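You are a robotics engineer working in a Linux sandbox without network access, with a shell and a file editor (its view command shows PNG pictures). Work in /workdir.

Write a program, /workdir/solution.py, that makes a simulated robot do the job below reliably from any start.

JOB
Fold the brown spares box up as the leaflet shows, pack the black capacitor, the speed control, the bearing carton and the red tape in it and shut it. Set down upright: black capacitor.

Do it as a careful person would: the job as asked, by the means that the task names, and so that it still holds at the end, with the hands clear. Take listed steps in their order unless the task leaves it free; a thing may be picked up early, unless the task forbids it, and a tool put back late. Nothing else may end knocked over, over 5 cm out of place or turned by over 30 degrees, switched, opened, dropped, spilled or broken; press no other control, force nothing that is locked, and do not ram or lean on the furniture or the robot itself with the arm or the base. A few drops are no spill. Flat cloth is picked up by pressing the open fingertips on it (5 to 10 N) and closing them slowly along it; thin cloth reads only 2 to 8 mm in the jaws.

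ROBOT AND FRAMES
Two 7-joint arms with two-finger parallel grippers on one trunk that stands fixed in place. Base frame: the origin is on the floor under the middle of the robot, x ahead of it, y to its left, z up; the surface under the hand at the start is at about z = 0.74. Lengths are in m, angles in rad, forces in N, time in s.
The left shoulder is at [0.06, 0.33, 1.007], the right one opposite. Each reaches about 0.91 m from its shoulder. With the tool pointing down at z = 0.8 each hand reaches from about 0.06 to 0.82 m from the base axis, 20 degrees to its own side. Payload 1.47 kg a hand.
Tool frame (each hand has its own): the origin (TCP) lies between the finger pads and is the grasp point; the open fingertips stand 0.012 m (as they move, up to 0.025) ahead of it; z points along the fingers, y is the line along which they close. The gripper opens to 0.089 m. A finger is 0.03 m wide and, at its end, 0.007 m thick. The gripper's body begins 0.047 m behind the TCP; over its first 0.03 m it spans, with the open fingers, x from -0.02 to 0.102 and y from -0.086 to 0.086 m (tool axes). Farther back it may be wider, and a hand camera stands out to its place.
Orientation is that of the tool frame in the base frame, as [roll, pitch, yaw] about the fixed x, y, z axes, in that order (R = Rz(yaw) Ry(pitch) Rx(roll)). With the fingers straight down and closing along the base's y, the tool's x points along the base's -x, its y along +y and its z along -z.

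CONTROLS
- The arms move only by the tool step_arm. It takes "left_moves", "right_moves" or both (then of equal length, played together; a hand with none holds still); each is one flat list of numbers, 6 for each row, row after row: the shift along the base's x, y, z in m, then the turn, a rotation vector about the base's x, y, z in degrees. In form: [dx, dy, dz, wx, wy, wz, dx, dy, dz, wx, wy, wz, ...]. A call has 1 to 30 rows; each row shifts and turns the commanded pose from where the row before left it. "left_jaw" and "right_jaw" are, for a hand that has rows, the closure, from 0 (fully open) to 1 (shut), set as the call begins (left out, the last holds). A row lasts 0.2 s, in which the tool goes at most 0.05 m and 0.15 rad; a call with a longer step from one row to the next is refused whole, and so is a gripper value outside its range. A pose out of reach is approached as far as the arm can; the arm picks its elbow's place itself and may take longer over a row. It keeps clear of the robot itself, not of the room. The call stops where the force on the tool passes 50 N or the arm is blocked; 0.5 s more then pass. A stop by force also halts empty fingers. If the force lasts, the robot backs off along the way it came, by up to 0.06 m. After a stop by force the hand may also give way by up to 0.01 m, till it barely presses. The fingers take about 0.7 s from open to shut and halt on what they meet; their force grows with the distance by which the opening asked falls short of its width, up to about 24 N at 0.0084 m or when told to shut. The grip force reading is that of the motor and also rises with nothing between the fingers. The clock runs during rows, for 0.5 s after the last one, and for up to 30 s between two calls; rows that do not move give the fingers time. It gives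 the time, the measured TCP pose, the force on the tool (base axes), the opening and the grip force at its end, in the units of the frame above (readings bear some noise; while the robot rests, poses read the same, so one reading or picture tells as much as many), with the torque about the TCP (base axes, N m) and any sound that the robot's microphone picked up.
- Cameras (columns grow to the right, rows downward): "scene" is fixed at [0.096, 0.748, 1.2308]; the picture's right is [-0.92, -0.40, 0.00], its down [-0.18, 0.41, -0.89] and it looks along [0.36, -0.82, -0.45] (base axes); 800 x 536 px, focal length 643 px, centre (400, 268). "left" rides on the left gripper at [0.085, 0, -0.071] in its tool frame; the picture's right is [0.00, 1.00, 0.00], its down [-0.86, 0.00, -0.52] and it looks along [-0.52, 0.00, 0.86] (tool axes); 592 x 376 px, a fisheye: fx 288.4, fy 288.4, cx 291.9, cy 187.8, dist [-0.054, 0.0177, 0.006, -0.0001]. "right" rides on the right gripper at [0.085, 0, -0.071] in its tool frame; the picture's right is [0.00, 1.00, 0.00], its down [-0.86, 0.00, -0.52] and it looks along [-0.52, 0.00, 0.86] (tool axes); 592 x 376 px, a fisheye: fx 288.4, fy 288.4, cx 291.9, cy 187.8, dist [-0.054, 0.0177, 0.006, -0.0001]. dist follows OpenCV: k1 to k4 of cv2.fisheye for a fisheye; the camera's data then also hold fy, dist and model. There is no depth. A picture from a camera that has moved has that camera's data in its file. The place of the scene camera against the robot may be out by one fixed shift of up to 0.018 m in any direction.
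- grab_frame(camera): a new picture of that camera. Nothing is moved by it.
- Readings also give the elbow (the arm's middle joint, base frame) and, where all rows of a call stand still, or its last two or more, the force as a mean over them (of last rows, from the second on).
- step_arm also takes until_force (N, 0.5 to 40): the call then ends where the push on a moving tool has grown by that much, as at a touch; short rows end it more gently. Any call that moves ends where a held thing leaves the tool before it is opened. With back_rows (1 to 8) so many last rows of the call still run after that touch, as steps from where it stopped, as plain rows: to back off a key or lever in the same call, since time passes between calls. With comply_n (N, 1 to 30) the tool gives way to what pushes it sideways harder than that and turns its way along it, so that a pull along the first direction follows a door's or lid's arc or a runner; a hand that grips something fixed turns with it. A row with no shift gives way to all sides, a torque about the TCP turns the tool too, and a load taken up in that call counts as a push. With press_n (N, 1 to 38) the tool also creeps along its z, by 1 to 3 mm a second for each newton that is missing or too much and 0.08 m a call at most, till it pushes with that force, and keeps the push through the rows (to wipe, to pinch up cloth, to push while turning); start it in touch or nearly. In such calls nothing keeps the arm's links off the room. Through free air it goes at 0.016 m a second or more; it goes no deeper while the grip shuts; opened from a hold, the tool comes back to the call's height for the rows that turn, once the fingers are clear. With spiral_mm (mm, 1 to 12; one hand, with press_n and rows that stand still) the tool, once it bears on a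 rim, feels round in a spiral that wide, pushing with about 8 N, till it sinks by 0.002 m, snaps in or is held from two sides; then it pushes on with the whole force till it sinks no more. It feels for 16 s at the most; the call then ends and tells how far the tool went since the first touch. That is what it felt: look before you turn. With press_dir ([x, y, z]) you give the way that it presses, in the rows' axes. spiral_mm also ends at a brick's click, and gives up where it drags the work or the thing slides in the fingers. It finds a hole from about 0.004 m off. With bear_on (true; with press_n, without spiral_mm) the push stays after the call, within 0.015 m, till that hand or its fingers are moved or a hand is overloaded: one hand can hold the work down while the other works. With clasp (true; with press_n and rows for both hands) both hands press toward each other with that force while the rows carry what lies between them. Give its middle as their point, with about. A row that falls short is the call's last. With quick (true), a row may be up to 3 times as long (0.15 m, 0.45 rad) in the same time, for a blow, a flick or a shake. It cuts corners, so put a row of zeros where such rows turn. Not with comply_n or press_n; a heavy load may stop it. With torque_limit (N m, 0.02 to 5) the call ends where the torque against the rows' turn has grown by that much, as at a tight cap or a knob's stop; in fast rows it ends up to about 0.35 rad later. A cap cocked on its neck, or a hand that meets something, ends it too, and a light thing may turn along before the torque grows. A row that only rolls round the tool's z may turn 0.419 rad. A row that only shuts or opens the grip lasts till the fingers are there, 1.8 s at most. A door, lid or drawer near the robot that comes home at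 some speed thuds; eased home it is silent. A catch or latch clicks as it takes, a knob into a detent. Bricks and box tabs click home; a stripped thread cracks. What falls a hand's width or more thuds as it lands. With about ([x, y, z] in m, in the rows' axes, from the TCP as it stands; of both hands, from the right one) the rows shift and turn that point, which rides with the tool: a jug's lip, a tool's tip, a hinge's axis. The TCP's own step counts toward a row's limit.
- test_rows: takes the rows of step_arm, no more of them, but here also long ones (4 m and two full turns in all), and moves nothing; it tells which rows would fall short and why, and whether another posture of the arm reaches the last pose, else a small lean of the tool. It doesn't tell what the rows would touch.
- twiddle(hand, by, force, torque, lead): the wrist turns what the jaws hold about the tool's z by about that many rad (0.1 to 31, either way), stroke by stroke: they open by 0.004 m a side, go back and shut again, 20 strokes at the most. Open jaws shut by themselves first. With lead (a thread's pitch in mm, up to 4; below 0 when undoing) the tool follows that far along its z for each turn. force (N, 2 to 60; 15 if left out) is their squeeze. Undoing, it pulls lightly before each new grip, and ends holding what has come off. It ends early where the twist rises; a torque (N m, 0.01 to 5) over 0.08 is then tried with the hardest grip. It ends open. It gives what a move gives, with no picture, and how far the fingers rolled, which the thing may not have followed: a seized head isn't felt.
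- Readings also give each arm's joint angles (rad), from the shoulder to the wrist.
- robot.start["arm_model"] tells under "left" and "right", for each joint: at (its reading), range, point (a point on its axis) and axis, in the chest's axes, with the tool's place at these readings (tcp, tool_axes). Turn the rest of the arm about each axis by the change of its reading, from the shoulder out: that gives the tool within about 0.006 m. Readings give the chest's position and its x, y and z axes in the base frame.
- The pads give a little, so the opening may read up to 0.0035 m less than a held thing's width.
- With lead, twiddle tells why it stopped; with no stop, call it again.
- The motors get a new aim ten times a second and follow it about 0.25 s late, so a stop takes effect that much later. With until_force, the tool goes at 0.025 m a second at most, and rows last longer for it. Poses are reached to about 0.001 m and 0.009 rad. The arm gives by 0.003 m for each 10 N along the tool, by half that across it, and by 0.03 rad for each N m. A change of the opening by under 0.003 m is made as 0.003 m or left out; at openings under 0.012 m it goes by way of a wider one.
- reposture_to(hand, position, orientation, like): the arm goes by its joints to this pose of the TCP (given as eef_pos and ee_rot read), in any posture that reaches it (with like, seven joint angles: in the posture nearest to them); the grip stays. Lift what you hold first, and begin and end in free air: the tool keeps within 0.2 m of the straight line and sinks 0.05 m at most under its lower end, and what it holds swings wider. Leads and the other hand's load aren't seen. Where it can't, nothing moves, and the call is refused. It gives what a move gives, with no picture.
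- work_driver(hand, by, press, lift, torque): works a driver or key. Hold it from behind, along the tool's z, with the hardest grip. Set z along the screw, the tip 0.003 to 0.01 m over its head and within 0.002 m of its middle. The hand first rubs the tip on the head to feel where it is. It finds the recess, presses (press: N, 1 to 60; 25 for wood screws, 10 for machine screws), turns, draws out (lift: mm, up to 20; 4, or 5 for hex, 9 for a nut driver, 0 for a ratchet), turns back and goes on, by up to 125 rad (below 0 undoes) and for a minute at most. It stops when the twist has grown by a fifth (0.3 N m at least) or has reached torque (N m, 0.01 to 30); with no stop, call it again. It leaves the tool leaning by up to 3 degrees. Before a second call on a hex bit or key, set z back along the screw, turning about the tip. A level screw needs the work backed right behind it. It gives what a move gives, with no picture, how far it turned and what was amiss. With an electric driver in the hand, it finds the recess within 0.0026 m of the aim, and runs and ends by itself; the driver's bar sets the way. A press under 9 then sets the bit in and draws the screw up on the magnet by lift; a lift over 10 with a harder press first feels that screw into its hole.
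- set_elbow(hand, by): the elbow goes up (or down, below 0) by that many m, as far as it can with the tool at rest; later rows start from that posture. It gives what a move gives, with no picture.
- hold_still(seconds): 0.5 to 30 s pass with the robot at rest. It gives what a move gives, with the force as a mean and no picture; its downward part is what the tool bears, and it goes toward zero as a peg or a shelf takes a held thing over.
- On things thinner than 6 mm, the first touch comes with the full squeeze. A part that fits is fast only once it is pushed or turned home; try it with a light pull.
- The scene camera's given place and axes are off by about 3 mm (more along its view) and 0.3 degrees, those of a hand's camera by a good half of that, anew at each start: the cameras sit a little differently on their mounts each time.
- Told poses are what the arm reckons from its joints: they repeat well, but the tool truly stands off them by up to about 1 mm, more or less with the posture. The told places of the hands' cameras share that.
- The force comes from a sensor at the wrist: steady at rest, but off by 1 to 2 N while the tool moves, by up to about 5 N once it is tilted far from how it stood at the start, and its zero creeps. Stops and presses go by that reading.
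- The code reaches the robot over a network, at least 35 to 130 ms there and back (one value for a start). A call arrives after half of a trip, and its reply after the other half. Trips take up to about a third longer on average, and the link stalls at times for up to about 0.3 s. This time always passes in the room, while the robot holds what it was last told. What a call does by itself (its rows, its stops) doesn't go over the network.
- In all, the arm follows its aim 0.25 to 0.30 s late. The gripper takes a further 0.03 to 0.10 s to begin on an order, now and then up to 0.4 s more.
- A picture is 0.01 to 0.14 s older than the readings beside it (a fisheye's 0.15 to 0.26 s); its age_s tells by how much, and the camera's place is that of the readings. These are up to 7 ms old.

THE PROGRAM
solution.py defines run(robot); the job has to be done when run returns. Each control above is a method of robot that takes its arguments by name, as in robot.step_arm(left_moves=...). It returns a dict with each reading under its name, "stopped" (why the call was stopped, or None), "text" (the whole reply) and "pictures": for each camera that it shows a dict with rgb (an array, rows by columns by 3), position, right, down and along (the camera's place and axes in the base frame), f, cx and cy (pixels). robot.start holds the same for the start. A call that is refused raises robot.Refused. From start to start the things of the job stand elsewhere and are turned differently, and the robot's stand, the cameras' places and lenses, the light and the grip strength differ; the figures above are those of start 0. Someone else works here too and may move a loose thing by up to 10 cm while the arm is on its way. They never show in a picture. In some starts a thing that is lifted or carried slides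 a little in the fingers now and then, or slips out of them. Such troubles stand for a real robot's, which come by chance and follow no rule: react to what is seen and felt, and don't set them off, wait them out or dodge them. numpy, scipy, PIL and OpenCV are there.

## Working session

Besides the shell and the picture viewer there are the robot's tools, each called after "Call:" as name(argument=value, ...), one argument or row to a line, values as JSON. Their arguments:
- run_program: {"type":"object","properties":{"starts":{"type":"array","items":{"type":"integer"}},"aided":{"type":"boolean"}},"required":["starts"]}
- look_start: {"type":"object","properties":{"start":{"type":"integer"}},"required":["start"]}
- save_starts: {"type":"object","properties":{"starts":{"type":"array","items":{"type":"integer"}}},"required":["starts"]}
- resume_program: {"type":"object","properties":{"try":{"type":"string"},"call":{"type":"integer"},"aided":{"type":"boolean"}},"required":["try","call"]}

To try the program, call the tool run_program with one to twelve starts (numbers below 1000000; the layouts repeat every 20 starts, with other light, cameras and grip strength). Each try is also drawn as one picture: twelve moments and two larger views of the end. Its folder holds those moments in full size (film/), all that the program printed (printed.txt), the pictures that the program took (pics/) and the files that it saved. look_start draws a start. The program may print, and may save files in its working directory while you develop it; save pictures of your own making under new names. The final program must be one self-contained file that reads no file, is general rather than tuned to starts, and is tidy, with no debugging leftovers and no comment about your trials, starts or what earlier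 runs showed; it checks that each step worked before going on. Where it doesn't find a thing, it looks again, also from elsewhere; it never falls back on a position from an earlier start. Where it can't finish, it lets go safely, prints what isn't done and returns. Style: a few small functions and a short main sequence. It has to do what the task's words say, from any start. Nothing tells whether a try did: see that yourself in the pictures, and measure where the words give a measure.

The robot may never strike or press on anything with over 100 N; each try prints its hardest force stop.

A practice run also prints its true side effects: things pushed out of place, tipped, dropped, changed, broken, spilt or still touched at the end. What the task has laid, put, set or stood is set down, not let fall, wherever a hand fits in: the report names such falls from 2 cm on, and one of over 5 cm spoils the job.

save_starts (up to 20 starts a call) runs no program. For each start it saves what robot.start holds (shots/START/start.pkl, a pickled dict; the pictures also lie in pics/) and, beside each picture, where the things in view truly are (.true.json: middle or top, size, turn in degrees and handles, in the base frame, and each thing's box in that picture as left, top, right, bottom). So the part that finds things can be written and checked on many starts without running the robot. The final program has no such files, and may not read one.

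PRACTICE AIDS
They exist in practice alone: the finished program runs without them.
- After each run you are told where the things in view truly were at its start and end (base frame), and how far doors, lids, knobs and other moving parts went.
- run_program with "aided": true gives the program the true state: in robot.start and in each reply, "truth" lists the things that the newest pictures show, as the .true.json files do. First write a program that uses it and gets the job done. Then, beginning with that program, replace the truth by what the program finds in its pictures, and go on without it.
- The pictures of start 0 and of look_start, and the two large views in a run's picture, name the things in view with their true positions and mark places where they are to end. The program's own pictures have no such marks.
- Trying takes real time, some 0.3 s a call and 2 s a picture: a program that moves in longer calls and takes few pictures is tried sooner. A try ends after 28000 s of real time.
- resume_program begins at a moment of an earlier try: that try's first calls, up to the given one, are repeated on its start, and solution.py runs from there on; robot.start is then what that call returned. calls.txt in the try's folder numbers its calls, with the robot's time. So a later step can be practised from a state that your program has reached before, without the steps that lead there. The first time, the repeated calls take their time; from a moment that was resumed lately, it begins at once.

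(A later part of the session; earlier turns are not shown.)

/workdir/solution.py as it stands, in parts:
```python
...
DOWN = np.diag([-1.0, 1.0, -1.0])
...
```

```bash
cd /workdir; which gcc cc g++ clang
cat > src/base.py <<'EOF'
import numpy as np
import cv2
from scipy.spatial.transform import Rotation as Rot

np.set_printoptions(suppress=True, precision=1, linewidth=200)
HANDS = ("left", "right")
X, Y, Z = np.eye(3)
FLIP = np.diag([1.0, -1.0, -1.0])
SHOULDER = {"left": np.array([60.0, 330.0]), "right": np.array([60.0, -330.0])}
TIP = 24.7


def rot(axis, deg):
    a = np.asarray(axis, float)
    return Rot.from_rotvec(a / np.linalg.norm(a) * np.radians(deg)).as_matrix()


def wrap(deg):
    return (deg + 180) % 360 - 180


def heading(v):
    return np.degrees(np.arctan2(v[1], v[0]))


def split(hand, p, R):
    """Lean (a level rotation vector) and the camera's heading, unwrapped over the wrist's range."""
    axis = np.cross(-Z, R[:, 2])
    lean = axis / (np.linalg.norm(axis) + 1e-12) * np.arccos(np.clip(-R[2, 2], -1, 1))
    out = heading(p[:2] - SHOULDER[hand])
    return lean, out + wrap(heading(Rot.from_rotvec(-lean).apply(R[:, 0])) - out)


class Bot:
    def __init__(self, robot):
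        self.r = robot
        self.last = robot.start
        if "left_eef_pos" not in self.last:
            self.last = robot.hold_still(seconds=0.5)
        self.aim = {}
        self.sync()

    def pose(self, h):
        R = Rot.from_euler("xyz", self.last[h + "_ee_rot"]).as_matrix()
        return np.array(self.last[h + "_eef_pos"]) * 1e3 + R[:, 2] * TIP, R

    def force(self, h):
        return np.array(self.last[h + "_contact_force"])

    def sync(self, hands=HANDS):
        for h in hands:
            self.aim[h] = self.pose(h)

    def between(self, start, goal, step, turn):
        ends = {h: (split(h, *start[h]), split(h, *goal[h])) for h in goal}
        n = 1
        for h, ((l0, a0), (l1, a1)) in ends.items():
            angle = np.linalg.norm(l1 - l0) + np.radians(abs(a1 - a0))
            way = np.linalg.norm(goal[h][0] - start[h][0])
            n = max(n, way / step, (way + TIP * angle) / 48, angle / turn)
        n = int(np.ceil(n - 1e-6))
        for s in np.arange(1, n + 1) / n:
            yield {h: (start[h][0] + s * (goal[h][0] - start[h][0]),
                       Rot.from_rotvec(l0 + s * (l1 - l0)).as_matrix() @ rot(Z, a0 + s * (a1 - a0)) @ FLIP)
                   for h, ((l0, a0), (l1, a1)) in ends.items()}

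    def go(self, ways, step=45, turn=0.14, gap={}, **kw):
        ways = {h: w if isinstance(w, list) else [w] for h, w in ways.items()}
        poses = [{h: self.aim[h] for h in ways}]
        for i in range(max(map(len, ways.values()))):
            s = step[i] if isinstance(step, (list, tuple)) else step
            poses += self.between(poses[-1], {h: w[min(i, len(w) - 1)] for h, w in ways.items()}, s, turn)
        for k in range(0, len(poses) - 1, 30):
            part = poses[k:k + 31]
            args = {h + "_jaw": float(np.clip(1 - g / 88.8, 0, 1)) for h, g in gap.items()}
            for h in ways:
                rows = []
                for a, c in zip(part, part[1:]):
                    (p0, R0), (p1, R1) = a[h], c[h]
                    rows += [*(p1 - p0 - TIP * (R1 - R0)[:, 2]) / 1e3, *Rot.from_matrix(R1 @ R0.T).as_rotvec(degrees=True)]
                args[h + "_moves"] = [float(v) for v in rows]
            self.last = self.r.step_arm(**args, **kw)
            self.aim.update(part[-1])
            for l in self.last["text"].split("\n"):
                if not l.startswith(("clock", "left_", "right_", "chest", "left joints", "right joints", "hardest", "stops so")): print("  !", l[:170])
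            if self.last["stopped"]:
                self.sync(ways)
                return False
            short = [h for h in ways if h + " hand out of reach" in self.last["text"]]
            if short:
                self.sync(short)
                raise RuntimeError("short")
        return True
EOF
cat > src/dev.py <<'EOF'
SHORT = {"left side": "LS", "right side": "RS", "left front ear": "LFE", "right front ear": "RFE", "left back ear": "LBE", "right back ear": "RBE",
         "front wall": "FW", "wall top": "WT", "inner wall": "IW", "back wall": "BW", "lid": "LID", "left lid wing": "LW", "right lid wing": "RW", "lid flap": "FL"}
def tsum(r):
    out = []
    for t in r.get("truth") or []:
        n = t["name"]
        if n == "brown spares box":
            out.append("box %d,%d,%d %d t%d" % (*np.round(np.array(t["centre"]) * 1e3), t["yaw"], t.get("tilt")))
        elif n[17:] in SHORT and abs(t["now"]) > 0.9:
            out.append("%s %d" % (SHORT[n[17:]], round(t["now"])))
    return " ".join(sorted(out))
def tbox(r):
    T = {t["name"]: t for t in r["truth"]}
    t = T["brown spares box"]
    return np.array([t["centre"][0], t["centre"][1], 0.74]) * 1e3, rot(Z, t["yaw"])
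def f1(v):
    return ",".join("%.1f" % x for x in v)
EOF
cat > src/t3.py <<'EOF'
def run(robot):
    b = Bot(robot)
    o, B = tbox(robot.start)
    def tip(p, az, tilt=np.eye(3), ahead=24.7, side=0):
        R = B @ tilt @ rot(Z, az) @ FLIP
        return o + B @ np.array(p) - R @ np.array([0, side, ahead - TIP]), R
    def show(tag, pic=False):
        r = b.last
        p, R = b.pose("left")
        t = robot.grab_frame(camera="scene") if pic else r
        print(tag, f1(B.T @ (p - o)), "|", f1(B.T @ r["left_contact_force"]), "|", f1(B.T @ r["right_contact_force"]), tsum(t))
    rt = rot(X, -20)
    T = rot(Y, 0)
    b.go(dict(right=tip([0, 55, 80], 90, rt, 12.7), left=tip([160, -40, 80], 270, T)), gap={"left": 0})
    b.go(dict(right=[tip([0, 55, 12], 90, rt, 12.7), tip([0, 55, 2], 90, rt, 12.7)]), step=[40, 3])
    show("hold")
    b.go(dict(left=[tip([160, -40, 8], 270, T), tip([160, -40, 0], 270, T)]))
    for x in (150, 149, 148):
        b.go(dict(left=tip([x, -40, 0], 270, T)))
        show("near")
    for a in (3, 6, 10, 20, 30, 45, 60, 75, 90):
        c, s = np.cos(np.radians(a)), np.sin(np.radians(a))
        r = 45.5 if a < 40 else 42
        b.go(dict(left=tip([96.5 + 6 + r * c, -40, r * s], 270, T)), step=4)
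        show(f"a {a}", a in (20, 90))
    b.go(dict(left=tip([170, -40, 40], 270, T)), step=10)
    show("off", True)
    b.last = robot.hold_still(seconds=5)
    show("wait")
EOF
cat src/base.py src/dev.py src/t3.py > solution.py
```

```text
which: no gcc in (/usr/local/sbin:/usr/local/bin:/usr/sbin:/usr/bin:/sbin:/bin)
which: no cc in (/usr/local/sbin:/usr/local/bin:/usr/sbin:/usr/bin:/sbin:/bin)
which: no g++ in (/usr/local/sbin:/usr/local/bin:/usr/sbin:/usr/bin:/sbin:/bin)
which: no clang in (/usr/local/sbin:/usr/local/bin:/usr/sbin:/usr/bin:/sbin:/bin)
```

Call:
run_program(
  starts=[3],
  aided=true,
)

```text
start 3: the program ran to its end; ended at 31 s after 21 calls; force stops 0; side effects: spares box is still touched; picture: runs/007_start3/film.png
truly, at the start (base frame, m): brown spares box middle [0.589, 0.152, 0.741], turned 166.0 degrees; black capacitor middle [0.624, -0.295, 0.768], turned -155.0 degrees; brown spares box inside top [0.588, 0.15, 0.743], turned 166.0 degrees; speed control middle [0.58, -0.422, 0.77], turned -166.0 degrees; bearing carton middle [0.659, -0.394, 0.764], turned -152.0 degrees; red tape middle [0.546, -0.326, 0.761], turned -160.0 degrees; brown spares box right back ear middle [0.446, 0.079, 0.741], turned to 0.0 degrees (shut 90.0, open 0.0); brown spares box right side middle [0.472, 0.182, 0.741], turned to 0.0 degrees (shut 90.0, open 0.0); brown spares box back wall middle [0.563, 0.049, 0.741], turned to -0.0 degrees (shut 90.0, open 0.0); brown spares box right lid wing middle [0.43, -0.024, 0.741], turned to 0.0 degrees (shut 90.0, open 0.0); brown spares box right front ear middle [0.498, 0.286, 0.741], turned to -0.0 degrees (shut 90.0, open 0.0); brown spares box lid middle [0.538, -0.048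, 0.741], turned to 0.0 degrees (shut 90.0, open 0.0); brown spares box front wall middle [0.615, 0.254, 0.741], turned to -0.0 degrees (shut 90.0, open 0.0); brown spares box wall top middle [0.622, 0.281, 0.741], turned to -0.0 degrees (shut 90.0, open 0.0); brown spares box left back ear middle [0.68, 0.02, 0.741], turned to 0.0 degrees (shut 90.0, open 0.0); brown spares box left side middle [0.706, 0.122, 0.741], turned to 0.0 degrees (shut 90.0, open 0.0)
truly, at the end (base frame, m): brown spares box middle [0.59, 0.153, 0.741], turned 166.0 degrees; black capacitor middle [0.624, -0.295, 0.768], turned -155.0 degrees; brown spares box inside top [0.589, 0.151, 0.743], turned 166.0 degrees; speed control middle [0.58, -0.422, 0.77], turned -166.0 degrees; bearing carton middle [0.659, -0.394, 0.764], turned -152.0 degrees; red tape middle [0.546, -0.326, 0.761], turned -160.0 degrees; brown spares box back wall middle [0.564, 0.05, 0.741], turned to 0.0 degrees (shut 90.0, open 0.0); brown spares box right side middle [0.473, 0.183, 0.741], turned to 0.0 degrees (shut 90.0, open 0.0); brown spares box right front ear middle [0.499, 0.287, 0.742], turned to -0.0 degrees (shut 90.0, open 0.0); brown spares box left back ear middle [0.681, 0.021, 0.742], turned to 0.0 degrees (shut 90.0, open 0.0); brown spares box right back ear middle [0.447, 0.08, 0.742], turned to 0.0 degrees (shut 90.0, open 0.0); brown spares box left side middle [0.707, 0.123, 0.742], turned to 0.0 degrees (shut 90.0, open 0.0); brown spares box lid middle [0.539, -0.047, 0.741], turned to -0.0 degrees (shut 90.0, open 0.0); brown spares box front wall middle [0.616, 0.255, 0.742], turned to -0.0 degrees (shut 90.0, open 0.0); brown spares box left lid wing middle [0.646, -0.077, 0.742],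 turned to 0.0 degrees (shut 90.0, open 0.0); brown spares box right lid wing middle [0.431, -0.023, 0.741], turned to 0.0 degrees (shut 90.0, open 0.0)
truly, parts that move: brown spares box right back ear turns from 90 (shut) to 0 (open) degrees: 0 at the start, 0 to 0 on the way, 0 at the end; brown spares box right side turns from 90 (shut) to 0 (open) degrees: 0 at the start, 0 to 0 on the way, 0 at the end; brown spares box back wall turns from 90 (shut) to 0 (open) degrees: -0 at the start, -0 to -0 on the way, 0 at the end; brown spares box right lid wing turns from 90 (shut) to 0 (open) degrees: 0 at the start, 0 to 0 on the way, 0 at the end; brown spares box right front ear turns from 90 (shut) to 0 (open) degrees: -0 at the start, -0 to -0 on the way, -0 at the end; brown spares box lid turns from 90 (shut) to 0 (open) degrees: 0 at the start, 0 to 0 on the way, -0 at the end; brown spares box front wall turns from 90 (shut) to 0 (open) degrees: -0 at the start, -0 to -0 on the way, -0 at the end; brown spares box wall top turns from 90 (shut) to 0 (open) degrees: -0 at the start, -0 to -0 on the way, -0 at the end
hold 161.4,-41.2,81.8 | -0.3,0.3,0.4 | 2.5,2.6,9.1 box 590,153,741 166 t0
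near 150.7,-41.5,1.5 | -0.6,0.2,0.2 | 2.4,2.5,9.0 box 590,153,741 166 t0
near 149.7,-40.5,1.7 | -0.6,-0.0,0.1 | 2.3,2.3,8.8 box 590,153,741 166 t0
near 149.0,-40.7,2.0 | -0.2,0.3,0.6 | 2.1,2.3,8.8 box 590,153,741 166 t0
a 3 149.3,-40.8,3.9 | -0.5,-0.2,-0.2 | 2.3,2.4,8.6 box 590,153,741 166 t0
a 6 148.5,-41.2,6.5 | -0.3,-0.3,0.0 | 2.1,2.2,8.8 box 590,153,741 166 t0
a 10 148.7,-40.5,10.2 | -0.3,-0.4,0.0 | 2.1,2.1,8.7 box 590,153,741 166 t0
a 20 145.7,-41.0,17.0 | -0.3,-0.1,0.2 | 2.3,2.1,8.7 box 590,153,741 166 t0
a 30 143.4,-41.1,25.0 | -0.4,0.0,0.5 | 1.8,2.2,8.4 box 590,153,741 166 t0
a 45 134.1,-41.1,31.2 | -0.6,-0.0,0.1 | 2.2,2.4,8.6 box 590,153,741 166 t0
a 60 125.1,-40.8,37.9 | -0.4,-0.2,0.3 | 2.1,2.2,8.6 box 590,153,741 166 t0
a 75 114.5,-41.1,42.4 | -0.1,-0.0,0.0 | 1.9,2.1,8.7 box 590,153,741 166 t0
a 90 103.5,-41.2,43.9 | -0.1,-0.0,0.1 | 2.0,2.2,8.6 box 590,153,741 166 t0
off 171.6,-41.0,41.8 | -0.2,0.0,0.2 | 2.0,2.0,8.6 box 590,153,741 166 t0
wait 171.6,-41.0,41.7 | -0.3,-0.1,0.0 | 1.9,1.8,8.3 box 590,153,741 166 t0
```

```bash
cd /workdir; python3 - <<'EOF'
s=open('src/t3.py').read()
s=s.replace('''    b.go(dict(left=[tip([160, -40, 8], 270, T), tip([160, -40, 0], 270, T)]))
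    for x in (150, 149, 148):
        b.go(dict(left=tip([x, -40, 0], 270, T)))''','''    b.go(dict(left=[tip([160, -40, 8], 270, T)], right=tip([0, 55, -2], 90, rt, 12.7)))
    b.sync(["left"])
    b.go(dict(left=tip([156, -40, 0], 270, T)))
    for x in (150, 148, 147, 146):
        b.go(dict(left=tip([x, -40, 0], 270, T)))''').replace("r = 45.5 if a < 40 else 42","r = 44 if a < 40 else 41")
open('src/t3.py','w').write(s)
EOF
cat src/base.py src/dev.py src/t3.py > solution.py
```

```text
(no output)
```

Call:
run_program(
  starts=[3],
  aided=true,
)

```text
start 3: the program ran to its end; ended at 33 s after 23 calls; force stops 0; side effects: spares box is still touched; picture: runs/008_start3/film.png
truly, at the start (base frame, m): brown spares box middle [0.589, 0.152, 0.741], turned 166.0 degrees; black capacitor middle [0.624, -0.295, 0.768], turned -155.0 degrees; brown spares box inside top [0.588, 0.15, 0.743], turned 166.0 degrees; speed control middle [0.58, -0.422, 0.77], turned -166.0 degrees; bearing carton middle [0.659, -0.394, 0.764], turned -152.0 degrees; red tape middle [0.546, -0.326, 0.761], turned -160.0 degrees; brown spares box right back ear middle [0.446, 0.079, 0.741], turned to 0.0 degrees (shut 90.0, open 0.0); brown spares box right side middle [0.472, 0.182, 0.741], turned to 0.0 degrees (shut 90.0, open 0.0); brown spares box back wall middle [0.563, 0.049, 0.741], turned to -0.0 degrees (shut 90.0, open 0.0); brown spares box right lid wing middle [0.43, -0.024, 0.741], turned to 0.0 degrees (shut 90.0, open 0.0); brown spares box right front ear middle [0.498, 0.286, 0.741], turned to -0.0 degrees (shut 90.0, open 0.0); brown spares box lid middle [0.538, -0.048, 0.741], turned to 0.0 degrees (shut 90.0, open 0.0);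 brown spares box front wall middle [0.615, 0.254, 0.741], turned to -0.0 degrees (shut 90.0, open 0.0); brown spares box wall top middle [0.622, 0.281, 0.741], turned to -0.0 degrees (shut 90.0, open 0.0); brown spares box left back ear middle [0.68, 0.02, 0.741], turned to 0.0 degrees (shut 90.0, open 0.0); brown spares box left side middle [0.706, 0.122, 0.741], turned to 0.0 degrees (shut 90.0, open 0.0)
truly, at the end (base frame, m): brown spares box middle [0.59, 0.153, 0.741], turned 166.0 degrees; black capacitor middle [0.624, -0.295, 0.768], turned -155.0 degrees; brown spares box inside top [0.59, 0.152, 0.743], turned 166.0 degrees; speed control middle [0.58, -0.422, 0.77], turned -166.0 degrees; bearing carton middle [0.659, -0.394, 0.764], turned -152.0 degrees; red tape middle [0.546, -0.326, 0.761], turned -160.0 degrees; brown spares box back wall middle [0.564, 0.051, 0.742], turned to 0.1 degrees (shut 90.0, open 0.0); brown spares box right side middle [0.473, 0.183, 0.741], turned to 0.0 degrees (shut 90.0, open 0.0); brown spares box right front ear middle [0.5, 0.287, 0.742], turned to 0.0 degrees (shut 90.0, open 0.0); brown spares box left back ear middle [0.681, 0.022, 0.742], turned to 0.1 degrees (shut 90.0, open 0.0); brown spares box left side middle [0.707, 0.124, 0.742], turned to 0.0 degrees (shut 90.0, open 0.0); brown spares box right back ear middle [0.448, 0.081, 0.742], turned to 0.1 degrees (shut 90.0, open 0.0); brown spares box lid middle [0.54, -0.047, 0.742], turned to -0.1 degrees (shut 90.0, open 0.0); brown spares box front wall middle [0.616, 0.256, 0.742], turned to -0.0 degrees (shut 90.0, open 0.0); brown spares box left lid wing middle [0.646, -0.077, 0.742], turned to 0.0 degrees (shut 90.0, open 0.0); brown spares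 box right lid wing middle [0.432, -0.023, 0.742], turned to -0.0 degrees (shut 90.0, open 0.0)
truly, parts that move: brown spares box right back ear turns from 90 (shut) to 0 (open) degrees: 0 at the start, 0 to 0.1 on the way, 0.1 at the end; brown spares box right side turns from 90 (shut) to 0 (open) degrees: 0 at the start, 0 to 0 on the way, 0 at the end; brown spares box back wall turns from 90 (shut) to 0 (open) degrees: -0 at the start, -0 to 0.1 on the way, 0.1 at the end; brown spares box right lid wing turns from 90 (shut) to 0 (open) degrees: 0 at the start, 0 to 0 on the way, -0 at the end; brown spares box right front ear turns from 90 (shut) to 0 (open) degrees: -0 at the start, -0 to -0 on the way, 0 at the end; brown spares box lid turns from 90 (shut) to 0 (open) degrees: 0 at the start, -0.1 to 0 on the way, -0.1 at the end; brown spares box front wall turns from 90 (shut) to 0 (open) degrees: -0 at the start, -0 to -0 on the way, -0 at the end; brown spares box wall top turns from 90 (shut) to 0 (open) degrees: -0 at the start, -0 to -0 on the way, -0 at the end
hold 161.4,-41.2,81.8 | -0.3,0.3,0.4 | 2.5,2.6,9.1 box 590,153,741 166 t0
near 150.1,-39.9,0.5 | 0.0,0.6,0.7 | 3.5,3.8,13.0 box 590,153,741 166 t0
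near 148.2,-40.0,1.7 | 2.2,-0.4,5.1 | 3.1,3.3,12.8 box 590,153,741 166 t0
near 147.8,-40.0,1.5 | 2.1,0.3,5.2 | 3.0,3.2,12.6 box 590,153,741 166 t0
near 145.8,-40.3,1.9 | 2.5,-0.4,5.2 | 3.0,3.3,12.6 box 590,153,741 166 t0
a 3 145.8,-40.3,2.2 | -0.5,-0.4,0.6 | 3.1,3.3,12.7 box 590,153,741 166 t0
a 6 146.2,-40.0,4.1 | -0.3,-0.4,0.1 | 3.2,3.4,12.7 box 590,153,741 166 t0
a 10 145.4,-40.6,7.7 | -0.1,-0.1,0.3 | 2.9,3.3,12.5 box 590,153,741 166 t0
a 20 143.4,-41.1,14.9 | -0.4,-0.1,0.1 | 3.1,3.2,12.5 box 590,153,741 166 t0
a 30 140.1,-40.6,21.8 | -0.4,-0.5,0.0 | 2.7,3.1,12.3 box 590,153,741 166 t0
a 45 131.1,-40.2,28.8 | -0.5,-0.1,0.2 | 3.0,3.0,12.7 box 590,153,741 166 t0
a 60 123.2,-40.8,35.7 | -0.1,-0.2,0.2 | 2.8,3.0,12.6 box 590,153,741 166 t0
a 75 112.7,-40.8,40.0 | -0.2,0.0,0.0 | 2.9,3.0,12.3 box 590,153,741 166 t0
a 90 101.9,-40.3,41.3 | -0.2,0.0,0.2 | 2.8,3.1,12.4 box 590,153,741 166 t0
off 169.9,-40.5,41.1 | -0.5,-0.3,-0.1 | 2.7,2.9,12.3 box 590,153,741 166 t0
wait 170.3,-40.0,40.9 | -0.2,-0.3,-0.1 | 2.5,2.6,12.4 box 590,153,741 166 t0
```

```bash
cd /workdir; cat > src/t3.py <<'EOF'
def run(robot):
    b = Bot(robot)
    o, B = tbox(robot.start)
    def tip(p, az, tilt=np.eye(3), ahead=24.7, side=0, wide=0):
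        R = B @ tilt @ rot(Z, az) @ FLIP
        return o + B @ np.array(p) - R @ np.array([wide, side, ahead - TIP]), R
    rt = rot(X, -20)
    b.go(dict(right=tip([0, 55, 80], 90, rt, 12.7), left=tip([160, -40, 80], 270)), gap={"left": 0})
    b.go(dict(right=[tip([0, 55, 12], 90, rt, 12.7), tip([0, 55, -4], 90, rt, 12.7)]), step=[40, 3])
    print(b.force("right"), tsum(b.last))
    # tool y = box -x at az 270
    for name, gap, az, lean, side, wide, z in [("outer", 0, 270, 0, 6, 0, -2), ("outer10", 0, 270, 10, 6, 0, .5), ("pad8", 45, 270, 8, -22.5, 0, -.5),
                                            ("pad15", 45, 270, 15, -22.5, 0, 0), ("pad30", 45, 270, 30, -22.5, 0, 1), ("pad45", 45, 270, 45, -22.5, 0, 2), ("side", 0, 0, 0, 0, -15, -1.5)]:
        T = rot(Y, lean)
        ah = 24.7 if gap == 0 else 23.9
        P = lambda x, h: tip([x, -40, h], az, T, ah, side, wide)
        def st():
            p, R = b.pose("left")
            q = B.T @ (p + R @ np.array([wide, side, ah - TIP]) - o); f = B.T @ b.force("left")
            a = [t["now"] for t in b.last["truth"] if t["name"].endswith("right side")]
            return "(%.1f,%.1f f%.1f,%.1f a%s)" % (q[0], q[2], f[0], f[2], a[0])
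        b.go(dict(left=P(152, 30)), gap={"left": gap})
        b.go(dict(left=P(152, 8)))
        b.sync(["left"])
        out = []
        for x, h in [(147, z), (143, z), (141.5, z), (140, z), (140, z + 3), (140, z + 6), (139.5, z + 10)]:
            b.go(dict(left=P(x, h)), step=2)
            out.append(st())
        print(name, *out, tsum(b.last))
        b.go(dict(left=P(155, 20)), step=10)
        print(tsum(b.last))
EOF
cat src/base.py src/dev.py src/t3.py > solution.py
```

```text
(no output)
```

Call:
run_program(
  starts=[3],
  aided=true,
)

```text
start 3: the program ran to its end; ended at 96 s after 74 calls; force stops 0; side effects: spares box is still touched; picture: runs/009_start3/film.png
truly, at the start (base frame, m): brown spares box middle [0.589, 0.152, 0.741], turned 166.0 degrees; black capacitor middle [0.624, -0.295, 0.768], turned -155.0 degrees; brown spares box inside top [0.588, 0.15, 0.743], turned 166.0 degrees; speed control middle [0.58, -0.422, 0.77], turned -166.0 degrees; bearing carton middle [0.659, -0.394, 0.764], turned -152.0 degrees; red tape middle [0.546, -0.326, 0.761], turned -160.0 degrees; brown spares box right back ear middle [0.446, 0.079, 0.741], turned to 0.0 degrees (shut 90.0, open 0.0); brown spares box right side middle [0.472, 0.182, 0.741], turned to 0.0 degrees (shut 90.0, open 0.0); brown spares box back wall middle [0.563, 0.049, 0.741], turned to -0.0 degrees (shut 90.0, open 0.0); brown spares box right lid wing middle [0.43, -0.024, 0.741], turned to 0.0 degrees (shut 90.0, open 0.0); brown spares box right front ear middle [0.498, 0.286, 0.741], turned to -0.0 degrees (shut 90.0, open 0.0); brown spares box lid middle [0.538, -0.048, 0.741], turned to 0.0 degrees (shut 90.0, open 0.0);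 brown spares box front wall middle [0.615, 0.254, 0.741], turned to -0.0 degrees (shut 90.0, open 0.0); brown spares box wall top middle [0.622, 0.281, 0.741], turned to -0.0 degrees (shut 90.0, open 0.0); brown spares box left back ear middle [0.68, 0.02, 0.741], turned to 0.0 degrees (shut 90.0, open 0.0); brown spares box left side middle [0.706, 0.122, 0.741], turned to 0.0 degrees (shut 90.0, open 0.0)
truly, at the end (base frame, m): brown spares box middle [0.593, 0.154, 0.741], turned 165.0 degrees; black capacitor middle [0.624, -0.295, 0.768], turned -155.0 degrees; brown spares box inside top [0.592, 0.152, 0.743], turned 165.0 degrees; speed control middle [0.58, -0.422, 0.77], turned -166.0 degrees; bearing carton middle [0.659, -0.394, 0.764], turned -152.0 degrees; red tape middle [0.546, -0.326, 0.761], turned -160.0 degrees; brown spares box back wall middle [0.566, 0.051, 0.741], turned to 0.1 degrees (shut 90.0, open 0.0); brown spares box right side middle [0.476, 0.184, 0.742], turned to 0.8 degrees (shut 90.0, open 0.0); brown spares box right front ear middle [0.503, 0.288, 0.742], turned to -0.0 degrees (shut 90.0, open 0.0); brown spares box left back ear middle [0.683, 0.022, 0.742], turned to 0.1 degrees (shut 90.0, open 0.0); brown spares box right back ear middle [0.45, 0.082, 0.742], turned to 0.1 degrees (shut 90.0, open 0.0); brown spares box left side middle [0.71, 0.123, 0.742], turned to 0.1 degrees (shut 90.0, open 0.0); brown spares box lid middle [0.541, -0.046, 0.742], turned to -0.1 degrees (shut 90.0, open 0.0); brown spares box front wall middle [0.619, 0.256, 0.742], turned to 0.0 degrees (shut 90.0, open 0.0); brown spares box left lid wing middle [0.647, -0.077, 0.742], turned to -0.0 degrees (shut 90.0, open 0.0); brown spares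 box right lid wing middle [0.433, -0.021, 0.742], turned to -0.0 degrees (shut 90.0, open 0.0)
truly, parts that move: brown spares box right back ear turns from 90 (shut) to 0 (open) degrees: 0 at the start, 0 to 0.1 on the way, 0.1 at the end; brown spares box right side turns from 90 (shut) to 0 (open) degrees: 0 at the start, 0 to 4.9 on the way, 0.8 at the end; brown spares box back wall turns from 90 (shut) to 0 (open) degrees: -0 at the start, -0 to 0.1 on the way, 0.1 at the end; brown spares box right lid wing turns from 90 (shut) to 0 (open) degrees: 0 at the start, 0 to 0 on the way, -0 at the end; brown spares box right front ear turns from 90 (shut) to 0 (open) degrees: -0 at the start, -0 to -0 on the way, -0 at the end; brown spares box lid turns from 90 (shut) to 0 (open) degrees: 0 at the start, -0.1 to 0 on the way, -0.1 at the end; brown spares box front wall turns from 90 (shut) to 0 (open) degrees: -0 at the start, -0 to -0 on the way, 0 at the end; brown spares box wall top turns from 90 (shut) to 0 (open) degrees: -0 at the start, -0 to -0 on the way, 0 at the end
[-6.4 -4.3 17.4] box 590,153,741 166 t0
outer (147.2,-0.8 f1.2,2.3 a0.1) (144.5,-0.9 f1.9,3.2 a0.1) (144.2,-0.9 f3.8,4.4 a0.0) (143.3,-1.1 f6.2,5.5 a0.0) (142.9,-0.6 f2.8,-0.4 a0.7) (142.7,2.4 f2.2,-1.5 a3.6) (139.6,8.1 f-0.7,0.1 a1.1) RS 1 box 591,153,741 166 t0
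RS 1 box 591,153,741 166 t0
outer10 (147.1,0.8 f0.6,2.6 a1.1) (143.7,0.8 f1.5,2.7 a1.1) (142.1,0.9 f1.4,3.4 a0.5) (141.3,1.6 f2.3,4.9 a-0.0) (140.4,2.8 f-0.4,0.2 a0.0) (140.5,5.7 f-0.1,0.1 a0.0) (140.2,10.5 f-0.0,0.0 a0.0) box 591,153,741 166 t0
box 591,153,741 166 t0
pad8 (147.3,0.1 f-0.5,0.3 a0.1) (143.3,0.4 f-0.2,-0.3 a0.1) (142.2,0.0 f0.9,-0.3 a0.1) (141.4,-0.3 f2.8,0.5 a0.1) (141.3,2.2 f3.0,-1.1 a2.9) (140.7,5.3 f-0.4,-0.1 a1.0) (140.0,9.2 f-0.0,0.3 a1.0) RS 1 box 592,153,741 166 t0
RS 1 box 592,153,741 166 t0
pad15 (146.9,0.5 f0.6,1.8 a0.9) (143.3,0.5 f1.4,3.0 a0.9) (142.0,0.4 f2.0,3.3 a0.9) (141.2,0.4 f3.2,4.4 a0.9) (141.0,1.7 f2.5,-0.6 a2.2) (139.0,6.0 f0.0,0.0 a1.0) (139.4,9.3 f-0.1,0.1 a1.0) RS 1 box 592,154,741 166 t0
RS 1 box 592,154,741 166 t0
pad30 (147.8,1.9 f1.5,2.8 a1.0) (144.2,1.9 f1.4,2.5 a1.0) (142.6,1.8 f2.1,3.4 a0.9) (141.1,1.9 f2.0,3.9 a0.9) (140.5,3.8 f-0.5,-0.2 a1.0) (140.6,6.9 f-0.4,0.2 a1.0) (139.7,10.8 f-0.1,0.0 a1.0) RS 1 box 592,154,741 166 t0
RS 1 box 592,154,741 166 t0
pad45 (147.4,3.1 f1.3,2.1 a1.0) (143.3,3.2 f1.4,3.1 a1.0) (142.4,3.2 f2.3,4.3 a1.0) (141.4,3.1 f2.5,4.2 a1.0) (139.5,5.3 f0.0,0.4 a1.0) (140.1,8.4 f-0.1,-0.1 a1.0) (139.4,12.4 f-0.2,-0.2 a1.0) RS 1 box 592,154,741 166 t0
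RS 1 box 592,154,741 166 t0
side (147.1,-0.5 f3.2,5.1 a1.0) (143.9,-0.4 f2.3,4.1 a1.0) (142.3,-0.4 f2.2,4.2 a1.0) (141.2,-0.6 f4.3,5.6 a0.9) (141.2,-0.6 f3.1,0.1 a1.0) (141.2,2.5 f2.9,-0.8 a4.0) (140.6,6.2 f2.9,0.4 a4.9) RS 5 box 593,154,741 166 t0
box 593,154,741 165 t0
```

```bash
cd /workdir; cat > src/t3.py <<'EOF'
def run(robot):
    b = Bot(robot)
    o, B = tbox(robot.start)
    def tip(p, az, tilt=np.eye(3), ahead=24.7, side=0, wide=0):
        R = B @ tilt @ rot(Z, az) @ FLIP
        return o + B @ np.array(p) - R @ np.array([wide, side, ahead - TIP]), R
    rt = rot(X, -25)
    b.go(dict(right=tip([0, 25, 80], 90, rt, 12.7), left=tip([160, -20, 80], 270)), gap={"left": 0})
    b.go(dict(right=[tip([0, 25, 12], 90, rt, 12.7), tip([0, 25, -9], 90, rt, 12.7)]), step=[40, 3])
    print(b.force("right"), b.last["right_opening"], tsum(b.last))
    for name, gap, az, lean, side, wide, z in [("outer", 0, 270, 0, 6, 0, -2)]:
        T = rot(Y, lean)
        ah = 24.7 if gap == 0 else 23.9
        P = lambda x, h: tip([x, -20, h], az, T, ah, side, wide)
        def st():
            p, R = b.pose("left")
            q = B.T @ (p + R @ np.array([wide, side, ah - TIP]) - o); f = B.T @ b.force("left")
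            return "%.1f,%.1f f%.1f,%.1f %s" % (q[0], q[2], f[0], f[2], tsum(b.last))
        b.go(dict(left=P(152, 8)))
        b.sync(["left"])
        for x, h in [(147, z), (140, z), (136, z), (136, z + 3), (136, z + 6), (135.5, z + 10), (134.5, 12), (133, 16), (130, 20), (126, 25)]:
            b.go(dict(left=P(x, h)), step=2)
            print(st())
        b.go(dict(left=P(155, 25)), step=10)
        print(st())
EOF
cat src/base.py src/dev.py src/t3.py > solution.py
```

```text
(no output)
```

Call:
run_program(
  starts=[3],
  aided=true,
)

```text
start 3: the program ran to its end; ended at 26 s after 15 calls; force stops 0; side effects: spares box is still touched; picture: runs/010_start3/film.png
truly, at the start (base frame, m): brown spares box middle [0.589, 0.152, 0.741], turned 166.0 degrees; black capacitor middle [0.624, -0.295, 0.768], turned -155.0 degrees; brown spares box inside top [0.588, 0.15, 0.743], turned 166.0 degrees; speed control middle [0.58, -0.422, 0.77], turned -166.0 degrees; bearing carton middle [0.659, -0.394, 0.764], turned -152.0 degrees; red tape middle [0.546, -0.326, 0.761], turned -160.0 degrees; brown spares box right back ear middle [0.446, 0.079, 0.741], turned to 0.0 degrees (shut 90.0, open 0.0); brown spares box right side middle [0.472, 0.182, 0.741], turned to 0.0 degrees (shut 90.0, open 0.0); brown spares box back wall middle [0.563, 0.049, 0.741], turned to -0.0 degrees (shut 90.0, open 0.0); brown spares box right lid wing middle [0.43, -0.024, 0.741], turned to 0.0 degrees (shut 90.0, open 0.0); brown spares box right front ear middle [0.498, 0.286, 0.741], turned to -0.0 degrees (shut 90.0, open 0.0); brown spares box lid middle [0.538, -0.048, 0.741], turned to 0.0 degrees (shut 90.0, open 0.0); brown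 spares box front wall middle [0.615, 0.254, 0.741], turned to -0.0 degrees (shut 90.0, open 0.0); brown spares box wall top middle [0.622, 0.281, 0.741], turned to -0.0 degrees (shut 90.0, open 0.0); brown spares box left back ear middle [0.68, 0.02, 0.741], turned to 0.0 degrees (shut 90.0, open 0.0); brown spares box left side middle [0.706, 0.122, 0.741], turned to 0.0 degrees (shut 90.0, open 0.0)
truly, at the end (base frame, m): brown spares box middle [0.594, 0.152, 0.741], turned 166.0 degrees; black capacitor middle [0.624, -0.295, 0.768], turned -155.0 degrees; brown spares box inside top [0.594, 0.151, 0.743], turned 166.0 degrees; speed control middle [0.58, -0.422, 0.77], turned -166.0 degrees; bearing carton middle [0.659, -0.394, 0.764], turned -152.0 degrees; red tape middle [0.546, -0.326, 0.761], turned -160.0 degrees; brown spares box right side middle [0.477, 0.182, 0.741], turned to 0.1 degrees (shut 90.0, open 0.0); brown spares box back wall middle [0.568, 0.05, 0.741], turned to 0.1 degrees (shut 90.0, open 0.0); brown spares box right front ear middle [0.504, 0.286, 0.742], turned to -0.0 degrees (shut 90.0, open 0.0); brown spares box left side middle [0.711, 0.122, 0.742], turned to 0.1 degrees (shut 90.0, open 0.0); brown spares box front wall middle [0.621, 0.255, 0.742], turned to 0.1 degrees (shut 90.0, open 0.0); brown spares box right back ear middle [0.451, 0.08, 0.742], turned to 0.1 degrees (shut 90.0, open 0.0); brown spares box left back ear middle [0.684, 0.02, 0.742], turned to 0.1 degrees (shut 90.0, open 0.0); brown spares box wall top middle [0.627, 0.281, 0.742], turned to 0.0 degrees (shut 90.0, open 0.0); brown spares box lid middle [0.543, -0.047, 0.742], turned to -0.1 degrees (shut 90.0, open 0.0); brown spares box left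 front ear middle [0.738, 0.226, 0.742], turned to -0.0 degrees (shut 90.0, open 0.0)
truly, parts that move: brown spares box right back ear turns from 90 (shut) to 0 (open) degrees: 0 at the start, 0 to 0.1 on the way, 0.1 at the end; brown spares box right side turns from 90 (shut) to 0 (open) degrees: 0 at the start, 0 to 9.9 on the way, 0.1 at the end; brown spares box back wall turns from 90 (shut) to 0 (open) degrees: -0 at the start, -0 to 0.1 on the way, 0.1 at the end; brown spares box right lid wing turns from 90 (shut) to 0 (open) degrees: 0 at the start, 0 to 0 on the way, 0 at the end; brown spares box right front ear turns from 90 (shut) to 0 (open) degrees: -0 at the start, -0 to -0 on the way, -0 at the end; brown spares box lid turns from 90 (shut) to 0 (open) degrees: 0 at the start, -0.1 to 0 on the way, -0.1 at the end; brown spares box front wall turns from 90 (shut) to 0 (open) degrees: -0 at the start, -0 to 0.1 on the way, 0.1 at the end; brown spares box wall top turns from 90 (shut) to 0 (open) degrees: -0 at the start, -0 to -0 on the way, 0 at the end
[-7.6 -3.9 22.8] 0.0896 box 590,152,741 166 t0
146.3,-0.9 f0.8,3.7 box 590,153,741 166 t0
143.5,-0.9 f10.2,9.6 box 590,153,741 166 t0
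141.5,-0.9 f12.2,10.9 box 592,152,741 166 t0
141.0,-0.8 f8.7,3.5 box 593,152,741 166 t0
140.3,0.7 f6.4,-0.5 RS 2 box 593,152,741 166 t0
139.6,3.8 f5.5,-1.1 RS 6 box 594,152,741 166 t0
138.8,7.4 f5.9,-2.0 RS 10 box 594,152,741 166 t0
132.1,14.9 f-0.1,0.1 box 594,152,741 166 t0
128.7,18.9 f-0.2,0.1 box 594,152,741 166 t0
125.3,23.8 f-0.2,0.3 box 594,152,741 166 t0
154.4,23.7 f-0.2,0.1 box 594,152,741 166 t0
```

```bash
cd /workdir
cat > src/t3.py <<'EOF'
def run(robot):
    b = Bot(robot)
    o, B = tbox(robot.start)
    def tip(p, az, tilt=np.eye(3), ahead=24.7, side=0, wide=0):
        R = B @ tilt @ rot(Z, az) @ FLIP
        return o + B @ np.array(p) - R @ np.array([wide, side, ahead - TIP]), R
    rt = rot(X, -40)
    b.go(dict(right=tip([0, 40, 80], 90, rt, 12.7), left=tip([160, -20, 80], 270)), gap={"left": 0})
    b.go(dict(right=[tip([0, 40, 16], 90, rt, 12.7), tip([0, 40, -9], 90, rt, 12.7)]), step=[40, 3])
    print(b.force("right"), b.last["right_opening"], tsum(b.last))
    side, wide, ah = 6, 0, 24.7
    P = lambda x, h, lean=0: tip([x, -20, h], 270, rot(Y, lean), ah, side, wide)
    def st():
        p, R = b.pose("left")
        q = B.T @ (p + R @ np.array([wide, side, ah - TIP]) - o); f = B.T @ b.force("left")
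        return "%.1f,%.1f f%.1f,%.1f %s" % (q[0], q[2], f[0], f[2], tsum(b.last))
    b.go(dict(left=P(152, 8)))
    b.sync(["left"])
    b.go(dict(left=[P(148, -2), P(140, -2), P(131, 0)]), step=3)
    print(st())
    A = lambda a, r, z0=0, lean=0: P(96.5 + r * np.cos(np.radians(a)), z0 + r * np.sin(np.radians(a)), lean)
    for seq in ([5, 10, 15], [20, 25], [30, 35], [40, 45], [50, 55]):
        b.go(dict(left=[A(a, 34, 3) for a in seq]), step=4)
        print(st())
    b.go(dict(left=P(150, 25)), step=5)
    print("off", st())
    b.go(dict(left=P(150, 8, 40)), step=10)
    for seq in ([(125, 12), (115, 20)], [(115, 20), (98, 30)], [(115, 20), (98, 30), (85, 33)], [(115, 20), (98, 30), (85, 33), (72, 28)], [(105, 30), (85, 33), (72, 28), (62, 18)]):
        b.go(dict(left=[P(x, h, 40) for x, h in seq]), step=4)
        print(st())
        b.go(dict(left=[P(x, h, 40) for x, h in seq[::-1]] + [P(140, 12, 40)]), step=8)
        print("off", st())
    b.last = robot.hold_still(seconds=10)
    print(st())
EOF
cat src/base.py src/dev.py src/t3.py > solution.py
```

```text
(no output)
```

Call:
run_program(
  starts=[3],
  aided=true,
)

```text
start 3: the program ran to its end; ended at 68 s after 23 calls; force stops 0; side effects: spares box is still touched; picture: runs/011_start3/film.png
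truly, at the start (base frame, m): brown spares box middle [0.589, 0.152, 0.741], turned 166.0 degrees; black capacitor middle [0.624, -0.295, 0.768], turned -155.0 degrees; brown spares box inside top [0.588, 0.15, 0.743], turned 166.0 degrees; speed control middle [0.58, -0.422, 0.77], turned -166.0 degrees; bearing carton middle [0.659, -0.394, 0.764], turned -152.0 degrees; red tape middle [0.546, -0.326, 0.761], turned -160.0 degrees; brown spares box right back ear middle [0.446, 0.079, 0.741], turned to 0.0 degrees (shut 90.0, open 0.0); brown spares box right side middle [0.472, 0.182, 0.741], turned to 0.0 degrees (shut 90.0, open 0.0); brown spares box back wall middle [0.563, 0.049, 0.741], turned to -0.0 degrees (shut 90.0, open 0.0); brown spares box right lid wing middle [0.43, -0.024, 0.741], turned to 0.0 degrees (shut 90.0, open 0.0); brown spares box right front ear middle [0.498, 0.286, 0.741], turned to -0.0 degrees (shut 90.0, open 0.0); brown spares box lid middle [0.538, -0.048, 0.741], turned to 0.0 degrees (shut 90.0, open 0.0); brown spares box front wall middle [0.615, 0.254, 0.741], turned to -0.0 degrees (shut 90.0, open 0.0); brown spares box wall top middle [0.622, 0.281, 0.741], turned to -0.0 degrees (shut 90.0, open 0.0); brown spares box left back ear middle [0.68, 0.02, 0.741], turned to 0.0 degrees (shut 90.0, open 0.0); brown spares box left side middle [0.706, 0.122, 0.741], turned to 0.0 degrees (shut 90.0, open 0.0)
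truly, at the end (base frame, m): brown spares box middle [0.597, 0.153, 0.741], turned 165.0 degrees; black capacitor middle [0.624, -0.295, 0.768], turned -155.0 degrees; brown spares box inside top [0.596, 0.151, 0.743], turned 165.0 degrees; speed control middle [0.58, -0.422, 0.77], turned -166.0 degrees; bearing carton middle [0.659, -0.394, 0.764], turned -152.0 degrees; red tape middle [0.546, -0.326, 0.761], turned -160.0 degrees; brown spares box right side middle [0.48, 0.183, 0.742], turned to 0.1 degrees (shut 90.0, open 0.0); brown spares box back wall middle [0.57, 0.05, 0.742], turned to 0.2 degrees (shut 90.0, open 0.0); brown spares box right front ear middle [0.507, 0.287, 0.742], turned to -0.0 degrees (shut 90.0, open 0.0); brown spares box right back ear middle [0.453, 0.082, 0.742], turned to 0.2 degrees (shut 90.0, open 0.0); brown spares box left side middle [0.713, 0.122, 0.742], turned to 0.1 degrees (shut 90.0, open 0.0); brown spares box left back ear middle [0.686, 0.02, 0.742], turned to 0.1 degrees (shut 90.0, open 0.0); brown spares box front wall middle [0.624, 0.255, 0.742], turned to 0.2 degrees (shut 90.0, open 0.0); brown spares box lid middle [0.544, -0.047, 0.742], turned to -0.2 degrees (shut 90.0, open 0.0); brown spares box wall top middle [0.631, 0.281, 0.742], turned to -0.0 degrees (shut 90.0, open 0.0); brown spares box right lid wing middle [0.436, -0.022, 0.742], turned to -0.0 degrees (shut 90.0, open 0.0)
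truly, parts that move: brown spares box right back ear turns from 90 (shut) to 0 (open) degrees: 0 at the start, 0 to 0.2 on the way, 0.2 at the end; brown spares box right side turns from 90 (shut) to 0 (open) degrees: 0 at the start, 0 to 9.9 on the way, 0.1 at the end; brown spares box back wall turns from 90 (shut) to 0 (open) degrees: -0 at the start, -0 to 0.2 on the way, 0.2 at the end; brown spares box right lid wing turns from 90 (shut) to 0 (open) degrees: 0 at the start, 0 to 0 on the way, -0 at the end; brown spares box right front ear turns from 90 (shut) to 0 (open) degrees: -0 at the start, -0 to -0 on the way, -0 at the end; brown spares box lid turns from 90 (shut) to 0 (open) degrees: 0 at the start, -0.2 to 0 on the way, -0.2 at the end; brown spares box front wall turns from 90 (shut) to 0 (open) degrees: -0 at the start, -0 to 0.2 on the way, 0.2 at the end; brown spares box wall top turns from 90 (shut) to 0 (open) degrees: -0 at the start, -0 to -0 on the way, -0 at the end
[-9.6 -5.7 30.4] 0.0891 box 590,153,741 166 t0
138.9,-1.0 f12.5,6.0 box 595,153,741 165 t0
137.0,7.3 f9.0,-1.5 RS 10 box 595,153,741 165 t0
127.1,17.1 f-0.4,0.5 box 597,152,741 165 t0
124.6,22.7 f-0.5,0.2 box 597,152,741 165 t0
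120.5,26.6 f-0.5,0.0 box 597,152,741 165 t0
115.7,30.8 f-0.3,0.1 box 597,152,741 165 t0
off 150.0,25.7 f-0.4,0.3 box 597,152,741 165 t0
114.9,20.7 f-0.2,0.1 box 597,152,741 165 t0
off 139.8,12.7 f-0.1,0.0 box 597,152,741 165 t0
97.3,30.3 f-0.5,0.2 box 597,153,741 165 t0
off 139.4,12.7 f-0.1,0.5 box 597,153,741 165 t0
84.1,33.5 f0.2,-0.3 box 597,153,741 165 t0
off 139.6,12.1 f-0.1,-0.1 box 597,153,741 165 t0
70.4,27.8 f-0.2,0.0 box 597,153,741 165 t0
off 138.7,11.6 f-0.0,0.1 box 597,153,741 165 t0
60.9,17.5 f-0.1,0.3 box 597,153,741 165 t0
off 139.2,11.6 f0.0,0.1 box 597,153,741 165 t0
139.0,11.6 f-0.0,0.0 box 597,153,741 165 t0
```

```bash
cd /workdir; cat > src/t3.py <<'EOF'
def run(robot):
    b = Bot(robot)
    o, B = tbox(robot.start)
    def tip(p, az, tilt=np.eye(3), ahead=24.7, side=0, wide=0):
        R = B @ tilt @ rot(Z, az) @ FLIP
        return o + B @ np.array(p) - R @ np.array([wide, side, ahead - TIP]), R
    rt = rot(X, -30)
    b.go(dict(right=tip([0, 40, 80], 90, rt, 12.7), left=tip([160, -20, 80], 270)), gap={"left": 0})
    b.go(dict(right=[tip([0, 40, 16], 90, rt, 12.7), tip([0, 40, 2], 90, rt, 12.7), tip([5, 42, -7], 90, rt, 12.7)]), step=[40, 3, 3])
    print(b.force("right"), b.last["right_opening"], tsum(b.last))
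    side, wide, ah = 6, -15, 24.7
    P = lambda x, h, lean=0, roll=0: tip([x, 15, h], 270, rot(Y, lean) @ rot(X, roll), ah, side, wide)
    def st():
        p, R = b.pose("left")
        q = B.T @ (p + R @ np.array([wide, side, ah - TIP]) - o); f = B.T @ b.force("left")
        return "%.1f,%.1f f%.1f,%.1f %s" % (q[0], q[2], f[0], f[2], tsum(b.last))
    b.go(dict(left=P(152, 8)))
    b.sync(["left"])
    b.go(dict(left=[P(148, -2), P(140, -2), P(136, -.5)]), step=3)
    print(st())
    for roll in (10, 20, 30):
        b.go(dict(left=P(136, 2, 0, roll)))
        print(roll, st())
    A = lambda a, r, z0=0, lean=0: P(96.5 + r * np.cos(np.radians(a)), z0 + r * np.sin(np.radians(a)), lean, 30)
    for seq in ([10, 15], [20], [25], [30, 35], [40, 45], [50, 55]):
        b.go(dict(left=[A(a, 39, -3) for a in seq]), step=4)
        print(st())
    b.go(dict(left=P(150, 25, 0, 30)), step=5)
    print("off", st())
    if "RS" not in tsum(b.last): return
    b.go(dict(left=P(150, 8, 40)), step=10)
    for seq in ([(125, 12), (115, 20)], [(115, 20), (98, 30)], [(115, 20), (98, 30), (85, 33)], [(115, 20), (98, 30), (85, 33), (72, 28)], [(105, 30), (85, 33), (72, 28), (62, 18)]):
        b.go(dict(left=[P(x, h, 40) for x, h in seq]), step=4)
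        print(st())
        b.go(dict(left=[P(x, h, 40) for x, h in seq[::-1]] + [P(140, 12, 40)]), step=8)
        print("off", st())
    b.last = robot.hold_still(seconds=10)
    print(st())
EOF
cat src/base.py src/dev.py src/t3.py > solution.py
```

```text
(no output)
```

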